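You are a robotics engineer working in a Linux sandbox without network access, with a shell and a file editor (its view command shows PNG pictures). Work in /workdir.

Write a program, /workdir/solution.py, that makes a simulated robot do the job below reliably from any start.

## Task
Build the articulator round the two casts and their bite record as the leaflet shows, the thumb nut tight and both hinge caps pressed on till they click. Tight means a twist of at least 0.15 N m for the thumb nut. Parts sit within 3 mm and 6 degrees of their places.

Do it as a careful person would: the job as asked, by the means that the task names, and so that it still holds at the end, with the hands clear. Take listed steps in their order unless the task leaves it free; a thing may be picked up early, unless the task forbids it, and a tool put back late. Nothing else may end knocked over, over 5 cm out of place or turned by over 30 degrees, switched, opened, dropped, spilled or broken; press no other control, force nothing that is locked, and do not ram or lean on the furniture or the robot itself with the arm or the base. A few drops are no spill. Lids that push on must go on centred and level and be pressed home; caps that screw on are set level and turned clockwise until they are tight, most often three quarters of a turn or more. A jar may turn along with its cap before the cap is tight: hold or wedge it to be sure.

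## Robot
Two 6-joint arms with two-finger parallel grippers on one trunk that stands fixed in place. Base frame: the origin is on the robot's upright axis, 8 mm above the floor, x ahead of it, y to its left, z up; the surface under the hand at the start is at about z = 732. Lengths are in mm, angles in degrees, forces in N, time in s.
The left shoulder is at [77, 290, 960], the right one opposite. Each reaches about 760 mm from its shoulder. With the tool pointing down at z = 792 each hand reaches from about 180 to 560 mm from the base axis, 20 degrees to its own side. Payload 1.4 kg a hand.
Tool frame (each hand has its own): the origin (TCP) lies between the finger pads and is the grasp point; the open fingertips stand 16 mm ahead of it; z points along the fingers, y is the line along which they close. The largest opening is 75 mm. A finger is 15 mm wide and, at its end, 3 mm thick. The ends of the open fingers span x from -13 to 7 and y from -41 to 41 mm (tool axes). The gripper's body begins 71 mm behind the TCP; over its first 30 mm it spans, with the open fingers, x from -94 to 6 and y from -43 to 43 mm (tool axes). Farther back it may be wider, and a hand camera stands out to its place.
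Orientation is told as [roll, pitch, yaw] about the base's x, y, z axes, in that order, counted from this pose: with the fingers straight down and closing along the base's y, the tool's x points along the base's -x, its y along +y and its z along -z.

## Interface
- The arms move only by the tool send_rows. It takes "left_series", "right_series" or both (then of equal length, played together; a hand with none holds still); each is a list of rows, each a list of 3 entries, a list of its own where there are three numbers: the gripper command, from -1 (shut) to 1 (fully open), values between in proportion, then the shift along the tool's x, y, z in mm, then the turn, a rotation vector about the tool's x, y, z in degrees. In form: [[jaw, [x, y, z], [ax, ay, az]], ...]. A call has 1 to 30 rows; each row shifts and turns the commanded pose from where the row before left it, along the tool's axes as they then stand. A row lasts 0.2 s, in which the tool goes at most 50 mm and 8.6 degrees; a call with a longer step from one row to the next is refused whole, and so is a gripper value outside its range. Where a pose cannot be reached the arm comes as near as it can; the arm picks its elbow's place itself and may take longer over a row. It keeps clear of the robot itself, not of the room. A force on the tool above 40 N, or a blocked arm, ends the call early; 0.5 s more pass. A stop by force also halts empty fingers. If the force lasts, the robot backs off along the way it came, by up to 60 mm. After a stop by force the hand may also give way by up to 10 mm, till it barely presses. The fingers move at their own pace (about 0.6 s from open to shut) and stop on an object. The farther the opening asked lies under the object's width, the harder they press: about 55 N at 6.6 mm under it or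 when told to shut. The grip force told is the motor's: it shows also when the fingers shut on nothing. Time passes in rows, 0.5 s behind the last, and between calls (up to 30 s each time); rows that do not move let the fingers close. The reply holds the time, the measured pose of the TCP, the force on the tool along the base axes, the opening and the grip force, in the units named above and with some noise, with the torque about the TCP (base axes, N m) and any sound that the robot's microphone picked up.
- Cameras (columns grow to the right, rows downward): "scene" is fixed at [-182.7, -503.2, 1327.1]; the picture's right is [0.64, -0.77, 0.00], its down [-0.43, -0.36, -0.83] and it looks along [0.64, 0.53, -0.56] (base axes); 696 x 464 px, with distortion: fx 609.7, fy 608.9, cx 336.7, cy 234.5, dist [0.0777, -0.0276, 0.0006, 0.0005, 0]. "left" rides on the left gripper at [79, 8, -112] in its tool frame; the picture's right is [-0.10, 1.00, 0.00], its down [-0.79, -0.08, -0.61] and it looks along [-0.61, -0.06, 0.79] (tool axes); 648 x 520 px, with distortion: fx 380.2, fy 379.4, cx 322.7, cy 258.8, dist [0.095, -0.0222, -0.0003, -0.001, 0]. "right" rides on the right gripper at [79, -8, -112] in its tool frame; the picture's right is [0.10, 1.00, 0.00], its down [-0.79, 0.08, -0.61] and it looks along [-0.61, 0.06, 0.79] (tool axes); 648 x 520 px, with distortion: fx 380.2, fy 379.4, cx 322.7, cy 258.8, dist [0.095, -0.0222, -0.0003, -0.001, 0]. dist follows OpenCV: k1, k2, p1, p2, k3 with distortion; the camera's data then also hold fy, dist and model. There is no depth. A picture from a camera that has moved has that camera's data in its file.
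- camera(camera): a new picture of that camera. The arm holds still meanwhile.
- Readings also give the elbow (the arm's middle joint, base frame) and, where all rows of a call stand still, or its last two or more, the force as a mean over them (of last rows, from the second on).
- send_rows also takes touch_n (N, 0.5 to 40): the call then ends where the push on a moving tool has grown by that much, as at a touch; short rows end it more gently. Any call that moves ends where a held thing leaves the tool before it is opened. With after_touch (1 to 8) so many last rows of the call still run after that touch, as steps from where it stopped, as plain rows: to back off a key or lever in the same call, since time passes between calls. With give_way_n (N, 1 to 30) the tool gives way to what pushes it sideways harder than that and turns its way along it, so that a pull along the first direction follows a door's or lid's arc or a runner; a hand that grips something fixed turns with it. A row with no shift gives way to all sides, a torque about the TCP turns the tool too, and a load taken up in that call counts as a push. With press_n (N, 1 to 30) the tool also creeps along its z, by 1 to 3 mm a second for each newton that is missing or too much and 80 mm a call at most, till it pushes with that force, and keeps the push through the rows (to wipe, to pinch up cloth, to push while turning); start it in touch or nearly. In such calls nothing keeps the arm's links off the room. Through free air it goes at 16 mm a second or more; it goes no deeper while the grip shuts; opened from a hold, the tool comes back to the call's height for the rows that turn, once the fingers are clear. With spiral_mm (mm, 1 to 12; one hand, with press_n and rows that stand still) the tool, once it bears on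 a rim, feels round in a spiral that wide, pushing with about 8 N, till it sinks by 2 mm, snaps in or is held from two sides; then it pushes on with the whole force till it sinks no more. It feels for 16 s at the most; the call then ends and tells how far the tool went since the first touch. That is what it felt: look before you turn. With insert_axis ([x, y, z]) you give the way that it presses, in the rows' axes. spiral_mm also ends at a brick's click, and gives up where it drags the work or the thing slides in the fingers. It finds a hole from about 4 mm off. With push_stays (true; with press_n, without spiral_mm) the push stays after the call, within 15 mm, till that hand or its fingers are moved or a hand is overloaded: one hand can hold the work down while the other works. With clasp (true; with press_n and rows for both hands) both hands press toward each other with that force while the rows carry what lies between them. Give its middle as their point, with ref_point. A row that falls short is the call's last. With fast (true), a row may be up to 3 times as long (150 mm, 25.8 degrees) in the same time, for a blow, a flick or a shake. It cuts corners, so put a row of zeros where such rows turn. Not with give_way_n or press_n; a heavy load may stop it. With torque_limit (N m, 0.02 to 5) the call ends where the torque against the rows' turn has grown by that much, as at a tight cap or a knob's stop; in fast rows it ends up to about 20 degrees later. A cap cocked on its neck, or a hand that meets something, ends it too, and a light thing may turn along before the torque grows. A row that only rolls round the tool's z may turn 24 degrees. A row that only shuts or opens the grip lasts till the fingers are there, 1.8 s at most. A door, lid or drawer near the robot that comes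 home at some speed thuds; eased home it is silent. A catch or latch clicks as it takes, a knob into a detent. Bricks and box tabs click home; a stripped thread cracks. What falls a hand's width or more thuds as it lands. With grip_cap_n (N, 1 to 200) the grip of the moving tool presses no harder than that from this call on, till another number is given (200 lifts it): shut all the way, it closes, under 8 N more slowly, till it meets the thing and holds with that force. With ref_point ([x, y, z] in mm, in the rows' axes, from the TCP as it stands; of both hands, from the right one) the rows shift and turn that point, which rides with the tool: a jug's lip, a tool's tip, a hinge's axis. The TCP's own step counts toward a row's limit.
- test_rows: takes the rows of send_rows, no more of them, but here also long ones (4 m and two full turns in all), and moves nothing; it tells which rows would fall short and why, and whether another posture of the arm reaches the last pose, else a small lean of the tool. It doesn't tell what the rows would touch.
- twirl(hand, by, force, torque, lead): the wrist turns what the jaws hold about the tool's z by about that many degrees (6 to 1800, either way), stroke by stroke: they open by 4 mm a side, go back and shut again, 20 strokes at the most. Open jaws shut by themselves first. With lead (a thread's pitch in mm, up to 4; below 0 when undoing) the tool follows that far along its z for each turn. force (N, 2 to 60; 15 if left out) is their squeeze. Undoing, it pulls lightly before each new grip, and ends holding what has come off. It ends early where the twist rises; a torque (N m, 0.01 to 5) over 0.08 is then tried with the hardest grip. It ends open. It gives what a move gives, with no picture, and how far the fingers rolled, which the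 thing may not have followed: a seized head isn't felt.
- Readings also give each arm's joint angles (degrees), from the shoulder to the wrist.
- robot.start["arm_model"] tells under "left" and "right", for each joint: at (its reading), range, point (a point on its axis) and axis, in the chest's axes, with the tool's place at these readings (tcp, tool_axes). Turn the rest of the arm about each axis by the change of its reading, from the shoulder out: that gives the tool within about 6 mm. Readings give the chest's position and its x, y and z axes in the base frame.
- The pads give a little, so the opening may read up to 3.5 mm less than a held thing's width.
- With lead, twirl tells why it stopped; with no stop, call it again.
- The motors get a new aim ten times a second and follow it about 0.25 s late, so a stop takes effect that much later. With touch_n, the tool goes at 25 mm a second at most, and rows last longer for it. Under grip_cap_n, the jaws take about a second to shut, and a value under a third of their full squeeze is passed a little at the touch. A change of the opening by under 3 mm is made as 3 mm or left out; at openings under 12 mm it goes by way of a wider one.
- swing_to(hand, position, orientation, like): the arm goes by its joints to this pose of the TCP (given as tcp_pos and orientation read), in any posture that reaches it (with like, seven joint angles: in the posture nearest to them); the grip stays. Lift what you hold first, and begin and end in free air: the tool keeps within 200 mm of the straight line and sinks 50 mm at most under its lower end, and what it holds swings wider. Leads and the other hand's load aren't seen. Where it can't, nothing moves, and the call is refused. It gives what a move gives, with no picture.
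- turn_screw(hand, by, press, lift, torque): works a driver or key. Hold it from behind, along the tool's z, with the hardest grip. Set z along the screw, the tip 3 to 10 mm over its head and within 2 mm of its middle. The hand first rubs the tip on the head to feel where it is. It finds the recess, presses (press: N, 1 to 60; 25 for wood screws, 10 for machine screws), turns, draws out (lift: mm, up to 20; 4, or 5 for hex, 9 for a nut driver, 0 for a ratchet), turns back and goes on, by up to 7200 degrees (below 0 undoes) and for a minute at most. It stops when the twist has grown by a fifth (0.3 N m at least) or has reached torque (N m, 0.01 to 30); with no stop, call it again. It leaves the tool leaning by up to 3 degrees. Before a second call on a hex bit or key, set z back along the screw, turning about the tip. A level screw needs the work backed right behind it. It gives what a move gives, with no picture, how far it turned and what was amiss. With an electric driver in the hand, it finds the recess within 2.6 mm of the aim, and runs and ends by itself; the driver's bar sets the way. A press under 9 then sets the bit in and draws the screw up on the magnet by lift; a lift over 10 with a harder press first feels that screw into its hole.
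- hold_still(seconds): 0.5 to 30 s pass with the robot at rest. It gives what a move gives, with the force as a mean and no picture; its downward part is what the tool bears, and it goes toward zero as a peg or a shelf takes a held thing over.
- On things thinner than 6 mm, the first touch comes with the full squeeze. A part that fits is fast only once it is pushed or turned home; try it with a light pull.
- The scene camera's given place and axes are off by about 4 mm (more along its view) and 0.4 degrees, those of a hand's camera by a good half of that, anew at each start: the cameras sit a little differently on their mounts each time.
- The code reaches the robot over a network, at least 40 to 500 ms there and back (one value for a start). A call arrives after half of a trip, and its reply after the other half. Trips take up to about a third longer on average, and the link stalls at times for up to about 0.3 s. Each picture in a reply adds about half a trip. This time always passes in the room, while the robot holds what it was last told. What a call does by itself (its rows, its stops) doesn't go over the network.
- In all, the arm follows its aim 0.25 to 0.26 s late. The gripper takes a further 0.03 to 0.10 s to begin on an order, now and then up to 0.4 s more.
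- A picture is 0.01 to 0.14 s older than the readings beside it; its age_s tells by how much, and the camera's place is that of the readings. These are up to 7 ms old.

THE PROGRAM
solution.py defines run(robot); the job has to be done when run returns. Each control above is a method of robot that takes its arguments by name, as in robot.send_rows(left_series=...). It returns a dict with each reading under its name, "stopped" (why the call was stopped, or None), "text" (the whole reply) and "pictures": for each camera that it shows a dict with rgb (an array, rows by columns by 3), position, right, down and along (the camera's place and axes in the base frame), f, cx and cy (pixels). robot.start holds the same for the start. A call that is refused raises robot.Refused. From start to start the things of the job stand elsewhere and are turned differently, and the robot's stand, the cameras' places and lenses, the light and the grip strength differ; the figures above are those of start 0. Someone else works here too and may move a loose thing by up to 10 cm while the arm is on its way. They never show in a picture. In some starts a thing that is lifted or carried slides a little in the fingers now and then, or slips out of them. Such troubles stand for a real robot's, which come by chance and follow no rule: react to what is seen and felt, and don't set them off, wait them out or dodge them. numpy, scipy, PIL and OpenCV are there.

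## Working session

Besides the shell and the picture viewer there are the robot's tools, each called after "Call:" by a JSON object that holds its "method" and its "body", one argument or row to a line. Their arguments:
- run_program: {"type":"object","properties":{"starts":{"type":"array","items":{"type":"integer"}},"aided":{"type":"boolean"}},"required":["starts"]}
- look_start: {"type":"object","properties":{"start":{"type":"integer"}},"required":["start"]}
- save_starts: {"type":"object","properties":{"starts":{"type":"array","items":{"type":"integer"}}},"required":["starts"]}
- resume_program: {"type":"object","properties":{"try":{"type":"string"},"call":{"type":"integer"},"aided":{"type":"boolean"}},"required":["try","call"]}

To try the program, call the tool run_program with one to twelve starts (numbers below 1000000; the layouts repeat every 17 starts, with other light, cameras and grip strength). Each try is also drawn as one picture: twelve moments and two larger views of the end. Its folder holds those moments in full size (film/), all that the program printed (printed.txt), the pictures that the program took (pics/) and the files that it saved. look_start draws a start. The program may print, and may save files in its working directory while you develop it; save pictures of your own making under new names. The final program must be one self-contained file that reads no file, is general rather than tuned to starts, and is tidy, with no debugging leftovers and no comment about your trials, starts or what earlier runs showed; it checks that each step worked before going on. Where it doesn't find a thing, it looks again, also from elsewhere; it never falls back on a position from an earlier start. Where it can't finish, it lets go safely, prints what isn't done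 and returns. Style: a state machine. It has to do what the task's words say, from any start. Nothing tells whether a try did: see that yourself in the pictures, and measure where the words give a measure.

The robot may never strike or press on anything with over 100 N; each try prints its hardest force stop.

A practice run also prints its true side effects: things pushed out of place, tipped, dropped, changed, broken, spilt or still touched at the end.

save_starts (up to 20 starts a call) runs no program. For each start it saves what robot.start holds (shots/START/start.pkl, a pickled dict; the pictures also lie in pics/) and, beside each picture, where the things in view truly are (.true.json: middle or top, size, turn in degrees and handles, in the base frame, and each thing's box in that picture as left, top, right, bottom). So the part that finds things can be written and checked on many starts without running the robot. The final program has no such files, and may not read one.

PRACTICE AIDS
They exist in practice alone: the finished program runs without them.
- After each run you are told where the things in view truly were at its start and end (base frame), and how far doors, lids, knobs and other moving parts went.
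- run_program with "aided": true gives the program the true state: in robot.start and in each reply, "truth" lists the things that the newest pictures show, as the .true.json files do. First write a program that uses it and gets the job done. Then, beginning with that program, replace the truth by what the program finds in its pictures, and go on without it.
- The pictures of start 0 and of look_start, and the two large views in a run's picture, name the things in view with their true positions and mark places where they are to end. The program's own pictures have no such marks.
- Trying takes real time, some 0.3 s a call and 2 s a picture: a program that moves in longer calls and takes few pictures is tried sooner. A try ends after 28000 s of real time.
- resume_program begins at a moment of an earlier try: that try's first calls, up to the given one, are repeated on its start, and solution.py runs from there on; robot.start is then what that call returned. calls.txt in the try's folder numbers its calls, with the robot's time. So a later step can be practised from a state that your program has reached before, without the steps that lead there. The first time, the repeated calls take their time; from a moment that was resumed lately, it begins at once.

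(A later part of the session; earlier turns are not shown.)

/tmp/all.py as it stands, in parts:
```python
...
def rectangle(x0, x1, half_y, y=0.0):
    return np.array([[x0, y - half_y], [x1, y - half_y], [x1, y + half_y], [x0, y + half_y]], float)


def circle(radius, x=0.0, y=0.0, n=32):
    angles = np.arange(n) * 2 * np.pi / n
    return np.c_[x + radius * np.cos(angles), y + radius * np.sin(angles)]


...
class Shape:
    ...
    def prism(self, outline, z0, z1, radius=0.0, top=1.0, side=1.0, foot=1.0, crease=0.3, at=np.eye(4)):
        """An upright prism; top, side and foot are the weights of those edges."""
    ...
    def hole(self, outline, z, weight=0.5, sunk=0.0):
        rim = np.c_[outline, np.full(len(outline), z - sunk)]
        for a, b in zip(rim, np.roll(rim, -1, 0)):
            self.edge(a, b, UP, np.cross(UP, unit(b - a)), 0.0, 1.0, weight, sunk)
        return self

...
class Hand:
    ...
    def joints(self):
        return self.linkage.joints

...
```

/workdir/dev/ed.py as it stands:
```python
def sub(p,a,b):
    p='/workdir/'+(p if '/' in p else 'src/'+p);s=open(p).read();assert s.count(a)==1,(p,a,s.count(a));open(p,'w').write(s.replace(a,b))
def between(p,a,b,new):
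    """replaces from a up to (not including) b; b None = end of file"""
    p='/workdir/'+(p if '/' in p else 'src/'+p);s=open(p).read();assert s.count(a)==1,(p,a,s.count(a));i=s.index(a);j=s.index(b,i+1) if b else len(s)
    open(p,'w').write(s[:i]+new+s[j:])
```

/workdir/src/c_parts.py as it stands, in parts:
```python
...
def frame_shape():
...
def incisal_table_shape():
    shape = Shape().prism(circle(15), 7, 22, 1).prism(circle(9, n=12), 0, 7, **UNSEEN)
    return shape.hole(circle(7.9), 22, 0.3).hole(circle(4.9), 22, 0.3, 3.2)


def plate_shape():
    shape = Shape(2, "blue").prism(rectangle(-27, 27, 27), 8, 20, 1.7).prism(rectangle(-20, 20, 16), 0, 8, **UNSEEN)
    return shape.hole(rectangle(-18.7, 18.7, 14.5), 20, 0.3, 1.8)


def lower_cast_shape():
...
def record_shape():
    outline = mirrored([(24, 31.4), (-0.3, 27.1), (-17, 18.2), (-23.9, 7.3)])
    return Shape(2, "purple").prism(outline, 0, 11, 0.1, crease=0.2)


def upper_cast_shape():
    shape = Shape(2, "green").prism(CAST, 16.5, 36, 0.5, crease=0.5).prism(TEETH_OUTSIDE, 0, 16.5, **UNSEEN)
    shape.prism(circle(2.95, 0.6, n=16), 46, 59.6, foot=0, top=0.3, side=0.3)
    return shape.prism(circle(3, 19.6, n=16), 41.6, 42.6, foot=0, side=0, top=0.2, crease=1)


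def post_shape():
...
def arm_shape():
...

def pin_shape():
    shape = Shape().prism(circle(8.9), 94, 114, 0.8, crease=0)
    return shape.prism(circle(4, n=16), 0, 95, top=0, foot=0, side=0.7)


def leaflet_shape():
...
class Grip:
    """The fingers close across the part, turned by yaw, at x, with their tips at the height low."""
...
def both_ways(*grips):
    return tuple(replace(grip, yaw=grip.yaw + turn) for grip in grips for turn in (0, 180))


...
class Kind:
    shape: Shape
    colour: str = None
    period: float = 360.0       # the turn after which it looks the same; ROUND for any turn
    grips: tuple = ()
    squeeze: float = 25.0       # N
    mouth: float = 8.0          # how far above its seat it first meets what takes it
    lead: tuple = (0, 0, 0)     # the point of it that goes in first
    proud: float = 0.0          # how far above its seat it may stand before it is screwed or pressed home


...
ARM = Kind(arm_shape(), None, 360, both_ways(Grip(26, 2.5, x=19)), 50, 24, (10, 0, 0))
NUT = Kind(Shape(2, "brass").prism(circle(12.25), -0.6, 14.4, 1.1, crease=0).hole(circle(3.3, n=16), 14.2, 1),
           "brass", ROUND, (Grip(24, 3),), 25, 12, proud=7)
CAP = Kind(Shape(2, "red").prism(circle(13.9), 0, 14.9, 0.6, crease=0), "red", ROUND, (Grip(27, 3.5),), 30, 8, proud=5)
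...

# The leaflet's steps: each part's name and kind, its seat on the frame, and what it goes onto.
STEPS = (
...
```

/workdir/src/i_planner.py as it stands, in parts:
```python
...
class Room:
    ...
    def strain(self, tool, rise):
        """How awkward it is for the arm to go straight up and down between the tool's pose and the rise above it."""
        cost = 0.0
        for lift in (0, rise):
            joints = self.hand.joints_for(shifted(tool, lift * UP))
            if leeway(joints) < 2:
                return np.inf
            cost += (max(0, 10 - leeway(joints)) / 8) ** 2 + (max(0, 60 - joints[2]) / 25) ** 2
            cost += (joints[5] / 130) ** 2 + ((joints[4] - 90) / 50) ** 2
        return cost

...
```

```bash
cd /workdir && cat dev/plan_test.py; cd dev; python3 - <<'EOF'
from ed import *
sub('c_parts.py','''NUT = Kind(Shape(2, "brass").prism(circle(12.25), -0.6, 14.4, 1.1, crease=0).hole(circle(3.3, n=16), 14.2, 1),
           "brass", ROUND, (Grip(24, 3),), 25, 12, proud=7)''','''NUT = Kind(nut_shape(), "brass", ROUND, (Grip(24, 3),), 25, 12, proud=8.5)''')
sub('c_parts.py','''def pin_shape():''','''def nut_shape():
    return Shape().prism(circle(12.3), 0, 13.3).hole(circle(11.35), 14.4).hole(circle(3.15, n=16), 14.4, 1)


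def pin_shape():''')
between('c_parts.py','''    proud: float = 0.0 ''','''# The leaflet's steps''','''    proud: float = 3.5          # how far above its seat it may stand when it is let go


ROUND = 15.0
FRAME = Kind(frame_shape(), "black")
LEAFLET = Kind(leaflet_shape())
STAND = Kind(Shape(3, "wood").prism(rectangle(-25, 25, 75), 0.2, 30, 1.5), "wood", 180)
INCISAL_TABLE = Kind(incisal_table_shape(), "white", ROUND, (Grip(30, 10),), mouth=7)
PLATE = Kind(plate_shape(), "blue", 180, (Grip(54, 10.5), Grip(54, 10.5, yaw=90, cost=0.3)))
LOWER_CAST = Kind(lower_cast_shape(), "yellow", 360, both_ways(Grip(58, 11, x=7), Grip(57, 11, yaw=90, cost=1)), 35)
RECORD = Kind(record_shape(), "purple", 360,
              both_ways(Grip(48, 2.2, yaw=90), Grip(59, 2.2, x=8, cost=1)), 15, 3.5, proud=1.8)
UPPER_CAST = Kind(upper_cast_shape(), "green", 360,
                  both_ways(Grip(58, 20, x=7), Grip(57, 20, yaw=90, cost=1)), 35, 3.5, proud=1.8)
POST = Kind(post_shape(), None, 180, (Grip(18, 72), Grip(22, 72, yaw=90)), 40, 20, proud=8)
ARM = Kind(arm_shape(), None, 360, both_ways(Grip(26, 2.5, x=19)), 50, 24, (10, 0, 0), 3.2)
NUT = Kind(nut_shape(), "brass", ROUND, (Grip(24, 3),), 35, 12, proud=8.5)
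CAP = Kind(Shape(2, "red").prism(circle(13.9), 0, 14.9, 0.6, crease=0), "red", ROUND, (Grip(27, 3.5),), 30, 8, proud=4.2)
PIN = Kind(pin_shape(), None, ROUND, (Grip(18, 97),), 35, 88, proud=5)

''')
sub('i_planner.py','(max(0, 60 - joints[2]) / 25) ** 2','(max(0, 60 - joints[2]) / 18) ** 2')
EOF
grep -A45 "INSERT right cap" ../runs/019_start0/log.txt | grep -E "creep|to target|press #6(3[3-6])" | cut -c1-200;  grep -A35 "INSERT incisal pin" ../runs/019_start0/log.txt | grep -E "creep|to target" | cut -c1-200
```

```text
from lib import *
NAMES={'articulator frame':['frame'],'articulator leaflet':['leaflet'],'post stand':['stand'],'incisal table':['incisal table'],'mounting plate':['mounting plate'],'yellow lower cast':['lower cast'],'bite record':['bite record'],'green upper cast':['upper cast'],'articulator arm':['arm'],'thumb nut':['thumb nut'],'hinge cap':['left cap','right cap']}
class Fake:
    def __init__(s,n): s.start=pickle.load(open(f'/workdir/shots/{n}/start.pkl','rb'))
def truths(n):
    T={}
    for f in glob.glob(f'/workdir/shots/{n}/pics/*.true.json'):
        for x in json.load(open(f))['things']:
            if 'yaw' in x and not any(x['centre']==y['centre'] for y in T.get(x['name'],[])): T.setdefault(x['name'],[]).append(x)
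    return T
def make(n):
    w=World(Fake(n));T=truths(n);tz=T['articulator frame'][0]['foot_top_z'][0];w.bench.rest=pose((0,0,tz))
    for k,names in NAMES.items():
        for x,nm in zip(T.get(k,[]),names):
            t=w.named[nm];t.attach(w.bench,upright(*x['centre'][:2],0,x['yaw']+90),spread(1,1));t.found=True
    w.site=w.frame.placed
    if not w.leaflet.found: w.leaflet.attach(w.bench,w.frame.rest@pose((250,0,0)),spread(1,1));w.leaflet.found=True
    if w.stand.found: Sight(w,w.left,None).fill_stand()
    for h in w.hands: h.linkage.follow(PARKED.copy())
    return w
if __name__=='__main__':
  for n in map(int,sys.argv[1:]):
    w=make(n);out=[];t0=time.time()
    for p in w.parts:
        if not p.found: out.append(p.name+'?')
        for k in range(3):
            if not p.found: break
            try: m=Planner(w,p).next_move()
            except Setback as e: out.append('FAIL '+p.name);break
            h=m.hand;tilt=np.degrees(np.arcsin(-m.pick[2,0]))
            s='%s:%s%.0f/%.1f'%(p.name.split()[0][0]+p.name.split()[-1][:3],h.name[0],tilt,m.cost)
            dest=m.stopover[0].placed@m.stopover[1] if m.stopover else w.seat_of(p)
            h.other.linkage.follow(PARKED.copy())
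            try:
                g=h.joints_for(shifted(p.placed@m.pick,hover(p,m.grip)*UP));Room(w,h).way(g);h.linkage.follow(g)
                p.attach(h.tool,inverse(m.place),spread(1,1));h.reply[h.name+'_finger_gap']=m.grip.width
                g=h.joints_for(shifted(dest@m.place,(p.kind.mouth+15)*UP));Room(w,h,p).way(g,p)
            except Setback as e: s+='(NOWAY)'
            h.linkage.follow(h.joints_for(shifted(dest@m.place,hover(p,m.grip)*UP)))
            out.append(s+('>' if m.stopover else ''))
            if not m.stopover: break
            p.attach(*m.stopover,spread(1,1))
        p.attach(w.frame,p.seat,spread(1,1));p.seated=p.found=True
    print(n,w.frame.placed[:2,3],' '.join(out),'%.0fs'%(time.time()-t0),flush=True)
      to target [-3.31  2.69 16.41  0.48  1.03  0.26]
      to target [-0.07  0.51  9.13 -0.02  0.36  0.21]
    creep #625 [ 0.7 -0.9  2.5 -0.2 -0.7 -0.2] -> [ 0.4  0.5 -1.9  0.3 -0.4 -0. ] dq [-0.07 -0.63 -0.04  0.01 -0.44  0.02] F [ 0.1 -1.  -0.8]
    creep #626 [ 0.4  0.5 -1.9  0.3 -0.4 -0. ] -> [ 0.6  0.   0.4  0.1 -0.6 -0.1] dq [-0.04  0.4  -0.03  0.06  0.26 -0.  ] F [0.1 0.3 0.5]
    creep #627 [-0.1  0.5 -4.2  0.3 -0.2 -0.1] -> [-0.3  0.6  0.7  0.3 -0.3 -0. ] dq [-0.04  0.47  0.51 -0.99 -0.04  0.03] F [0.4 0.2 0.3] push 0.0 h 6.29
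    creep #628 [-0.3  0.6 -5.   0.3 -0.3 -0. ] -> [-1.4  1.4 -0.8  0.4 -0.1 -0. ] dq [-0.05  0.49  0.34 -1.05 -0.01 -0.03] F [-0.6  1.6  0.6] push 0.0 h 2.13
    creep #629 [-1.4  1.4 -3.1  0.4 -0.1 -0. ] -> [-2.2  1.9 -2.8  0.6  0.2 -0. ] dq [ 0.   -0.06  0.23 -0.56 -0.    0.08] F [0.5 0.4 2.1] push 0.0 h 1.81
    creep #630 [-2.2  1.9 -2.8  0.6  0.2 -0. ] -> [-1.7  1.3 -2.2  0.4  0.  -0.1] dq [ 0.02  0.12 -0.1   0.31  0.11 -0.07] F [-2.7  1.7  2.8] push 2.5 h 1.22
    creep #631 [-1.7  1.3 -2.5  0.4  0.  -0.1] -> [-1.4  0.8 -2.   0.3 -0.1 -0.1] dq [ 0.05  0.07 -0.05  0.14  0.09 -0.02] F [-1.8  2.2  4. ] push 5.0 h 0.68
    press #634 moved [-1.22  0.82 -0.66  0.23  0.3  -0.05] lag [-0.02  2.56  1.91  4.14 -0.07  0.08] F [-1.3  0.4  4.5] T [-0.03 -0.09  0.04] h 0.76 28.20
    press #635 moved [-0.64  0.71 -0.92  0.2   0.16 -0.  ] lag [ 0.01  3.93  2.74  6.49 -0.04 -0.06] F [ 0.8 -1.3  8.7] T [-0.06 -0.11  0.01] h -0.17 28.20
    press #636 moved [-1.25  0.92 -1.28  0.27  0.32 -0.05] lag [-0.13  5.22  3.73  8.42  0.01 -0.06] F [-0.7  0.9 13.9] T [-0.07 -0.12 -0.01] h -1.47 28.20
      to target [ -7.24   2.29 108.13   0.77   0.4   -0.15]
    creep #663 [  6.9  -1.6 -12.5  -0.4  -0.7   0.2] -> [ 3.1 -0.4 -0.2 -0.  -0.3 -0.1] dq [-0.37  0.19  2.63 -2.61  0.35 -0.69] F [-1.7 -2.  -1.3]
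    creep #664 [ 3.1 -0.4 -0.2 -0.  -0.3 -0.1] -> [ 0.6  1.3 -0.2  0.3  0.2  0.1] dq [ 0.11 -0.1   0.02 -0.03  0.62  0.05] F [-0.1  0.2  0. ]
      to target [-0.03 -0.59 95.67  0.37 -0.7  -0.21]
    creep #666 [-0.2  1.3  0.  -0.   0.4  0.2] -> [-0.1 -1.6 -1.5 -0.4  0.3  0.1] dq [-0.05  0.37 -0.75  0.27 -0.54 -0.05] F [-2.1 -2.7 -2. ]
    creep #667 [-0.1 -1.6 -1.5 -0.4  0.3  0.1] -> [ 0.6 -0.6 -1.4 -0.2  0.2  0.1] dq [ 0.04 -0.05  0.01  0.21  0.09 -0.03] F [-1.5 -1.8 -2. ]
    creep #668 [ 0.6 -0.6 -1.4 -0.2  0.2  0.1] -> [ 1.  -0.  -0.5 -0.1  0.1  0.1] dq [0.05 0.15 0.   0.1  0.02 0.02] F [-2.  -2.8 -2. ]
    creep #669 [ 0.5 -0.7 -5.2 -0.5  0.3  0.1] -> [ 0.1 -1.2  2.4  0.   0.   0.1] dq [ 0.03  0.99  0.03 -0.48  0.05 -0.04] F [ 0.4  0.1 -0.3] push 0.0 h 88.58
    creep #670 [ 0.1 -1.2 -5.   0.   0.   0.1] -> [ 0.  -1.2  2.9  0.1 -0.   0.1] dq [-0.11 -0.08  1.8  -1.71 -0.04  0.04] F [1.4 0.9 0.4] push 0.0 h 80.68
    creep #671 [ 0.  -1.2 -5.   0.1 -0.   0.1] -> [ 0.2 -0.8  3.2 -0.   0.1  0.1] dq [ 0.   -0.43  2.59 -2.28  0.01  0.05] F [ 0.8  0.6 -1.1] push 0.0 h 72.48
    creep #672 [ 0.2 -0.8 -5.  -0.   0.1  0.1] -> [ 0.  -0.5  2.6  0.   0.1  0.1] dq [ 0.12  0.04  1.74 -1.71  0.1   0.01] F [-0.5 -0.5 -0.8] push 0.0 h 64.85
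    creep #673 [ 0.  -0.5 -5.   0.   0.1  0.1] -> [ 0.1 -1.   0.7 -0.   0.2  0.1] dq [ 0.11  0.02  1.31 -1.38  0.05  0.  ] F [0.7 1.4 0.4] push 0.0 h 59.19
    creep #674 [ 0.1 -1.  -5.  -0.   0.2  0.1] -> [ 0.4 -0.9  0.8 -0.   0.2  0.1] dq [ 0.03 -0.02  1.34 -1.34  0.02  0.01] F [-0.5 -0.6 -0.6] push 0.0 h 53.35
    creep #675 [ 0.4 -0.9 -5.  -0.   0.2  0.1] -> [ 0.4 -1.1 -0.8 -0.1  0.2  0.1] dq [ 0.01  0.01  0.98 -1.05 -0.    0.01] F [ 0.2 -0.6 -0.6] push 0.0 h 49.16
    creep #676 [ 0.4 -1.1 -5.  -0.1  0.2  0.1] -> [0.1 0.  1.4 0.3 0.2 0.2] dq [-0.06  0.49  0.68 -0.8   0.2  -0.03] F [-2.6 -1.   0.6] push 0.0 h 42.78
    creep #677 [ 0.1  0.  -5.   0.3  0.2  0.2] -> [-0.1 -0.7 -0.1  0.1  0.3  0.1] dq [ 0.1   0.01  1.15 -1.35 -0.01  0.  ] F [-1.  -0.9 -0.5] push 0.0 h 37.92
    creep #678 [-0.1 -0.7 -5.   0.1  0.3  0.1] -> [ 0.3 -1.1 -2.8 -0.   0.3  0.1] dq [-0.25 -0.03  0.51 -0.57 -0.29  0.02] F [ 0.3  0.2 -0.2] push 0.0 h 35.76
    creep #679 [ 0.3 -1.1 -5.  -0.   0.3  0.1] -> [ 0.8 -0.5  2.4  0.3 -0.   0.1] dq [-0.02  0.65  0.6  -0.83 -0.06 -0.01] F [ 0.1 -0.4 -0.6] push 0.0 h 28.41
    creep #680 [ 0.8 -0.5 -5.   0.3 -0.   0.1] -> [ 0.5 -0.2  0.4  0.2  0.1  0.2] dq [ 0.11 -0.05  1.28 -1.41  0.27  0.05] F [-0.2  0.4 -0.8] push 0.0 h 22.97
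    creep #681 [ 0.5 -0.2 -5.   0.2  0.1  0.2] -> [-0.1 -1.  -2.6  0.   0.3  0.2] dq [ 0.07  0.01  0.62 -0.86 -0.07 -0.06] F [ 0.4 -0.9 -0.9] push 0.0 h 20.54
    creep #682 [-0.1 -1.  -5.   0.   0.3  0.2] -> [-0.  -0.9  1.   0.1  0.2  0.2] dq [ 0.04  0.5   0.6  -0.9  -0.04  0.07] F [-0.9 -1.2 -0.1] push 0.0 h 14.57
    creep #683 [-0.  -0.9 -5.   0.1  0.2  0.2] -> [ 0.2 -1.3 -2.4  0.   0.3  0.2] dq [ 0.06  0.03  0.58 -0.72  0.04  0.03] F [ 0.1 -0.7 -0.3] push 0.0 h 12.00
    creep #684 [ 0.2 -1.3 -5.   0.   0.3  0.2] -> [ 1.2 -0.4  1.7  0.2 -0.2  0.2] dq [-0.39  0.52  0.63 -0.79 -0.42 -0.  ] F [-0.9 -1.   0.2] push 0.0 h 5.27
    creep #685 [ 1.2 -0.4 -5.   0.2 -0.2  0.2] -> [ 0.4 -1.4 -4.  -0.  -0.   0.2] dq [ 0.15  0.02  0.24 -0.51  0.18 -0.02] F [-0.5 -0.5  1.3] push 0.0 h 4.31
    creep #686 [ 0.4 -1.4 -5.  -0.  -0.   0.2] -> [ 0.7 -1.8 -4.2 -0.1  0.   0.2] dq [ 0.15 -0.17  0.33 -0.37  0.01  0.03] F [-0.2 -0.8  5.6] push 2.5 h 3.51
    creep #687 [ 0.7 -1.8 -4.5 -0.1  0.   0.2] -> [ 0.8 -1.5 -4.2 -0.   0.1  0.2] dq [ 0.05  0.11  0.03 -0.    0.1   0.02] F [-0.6 -1.   6.6] push 5.0 h 3.22
      to target [ 0.94  0.58  3.31  0.11 -0.37 -0.2 ]
    creep #690 [-0.   0.7  4.5  0.2  0.1  0.2] -> [-0.1  0.6  3.7  0.3  0.1  0.2] dq [-0.02  0.01 -0.21  0.26 -0.03 -0.06] F [ 1.3  1.9 -0.3]
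```

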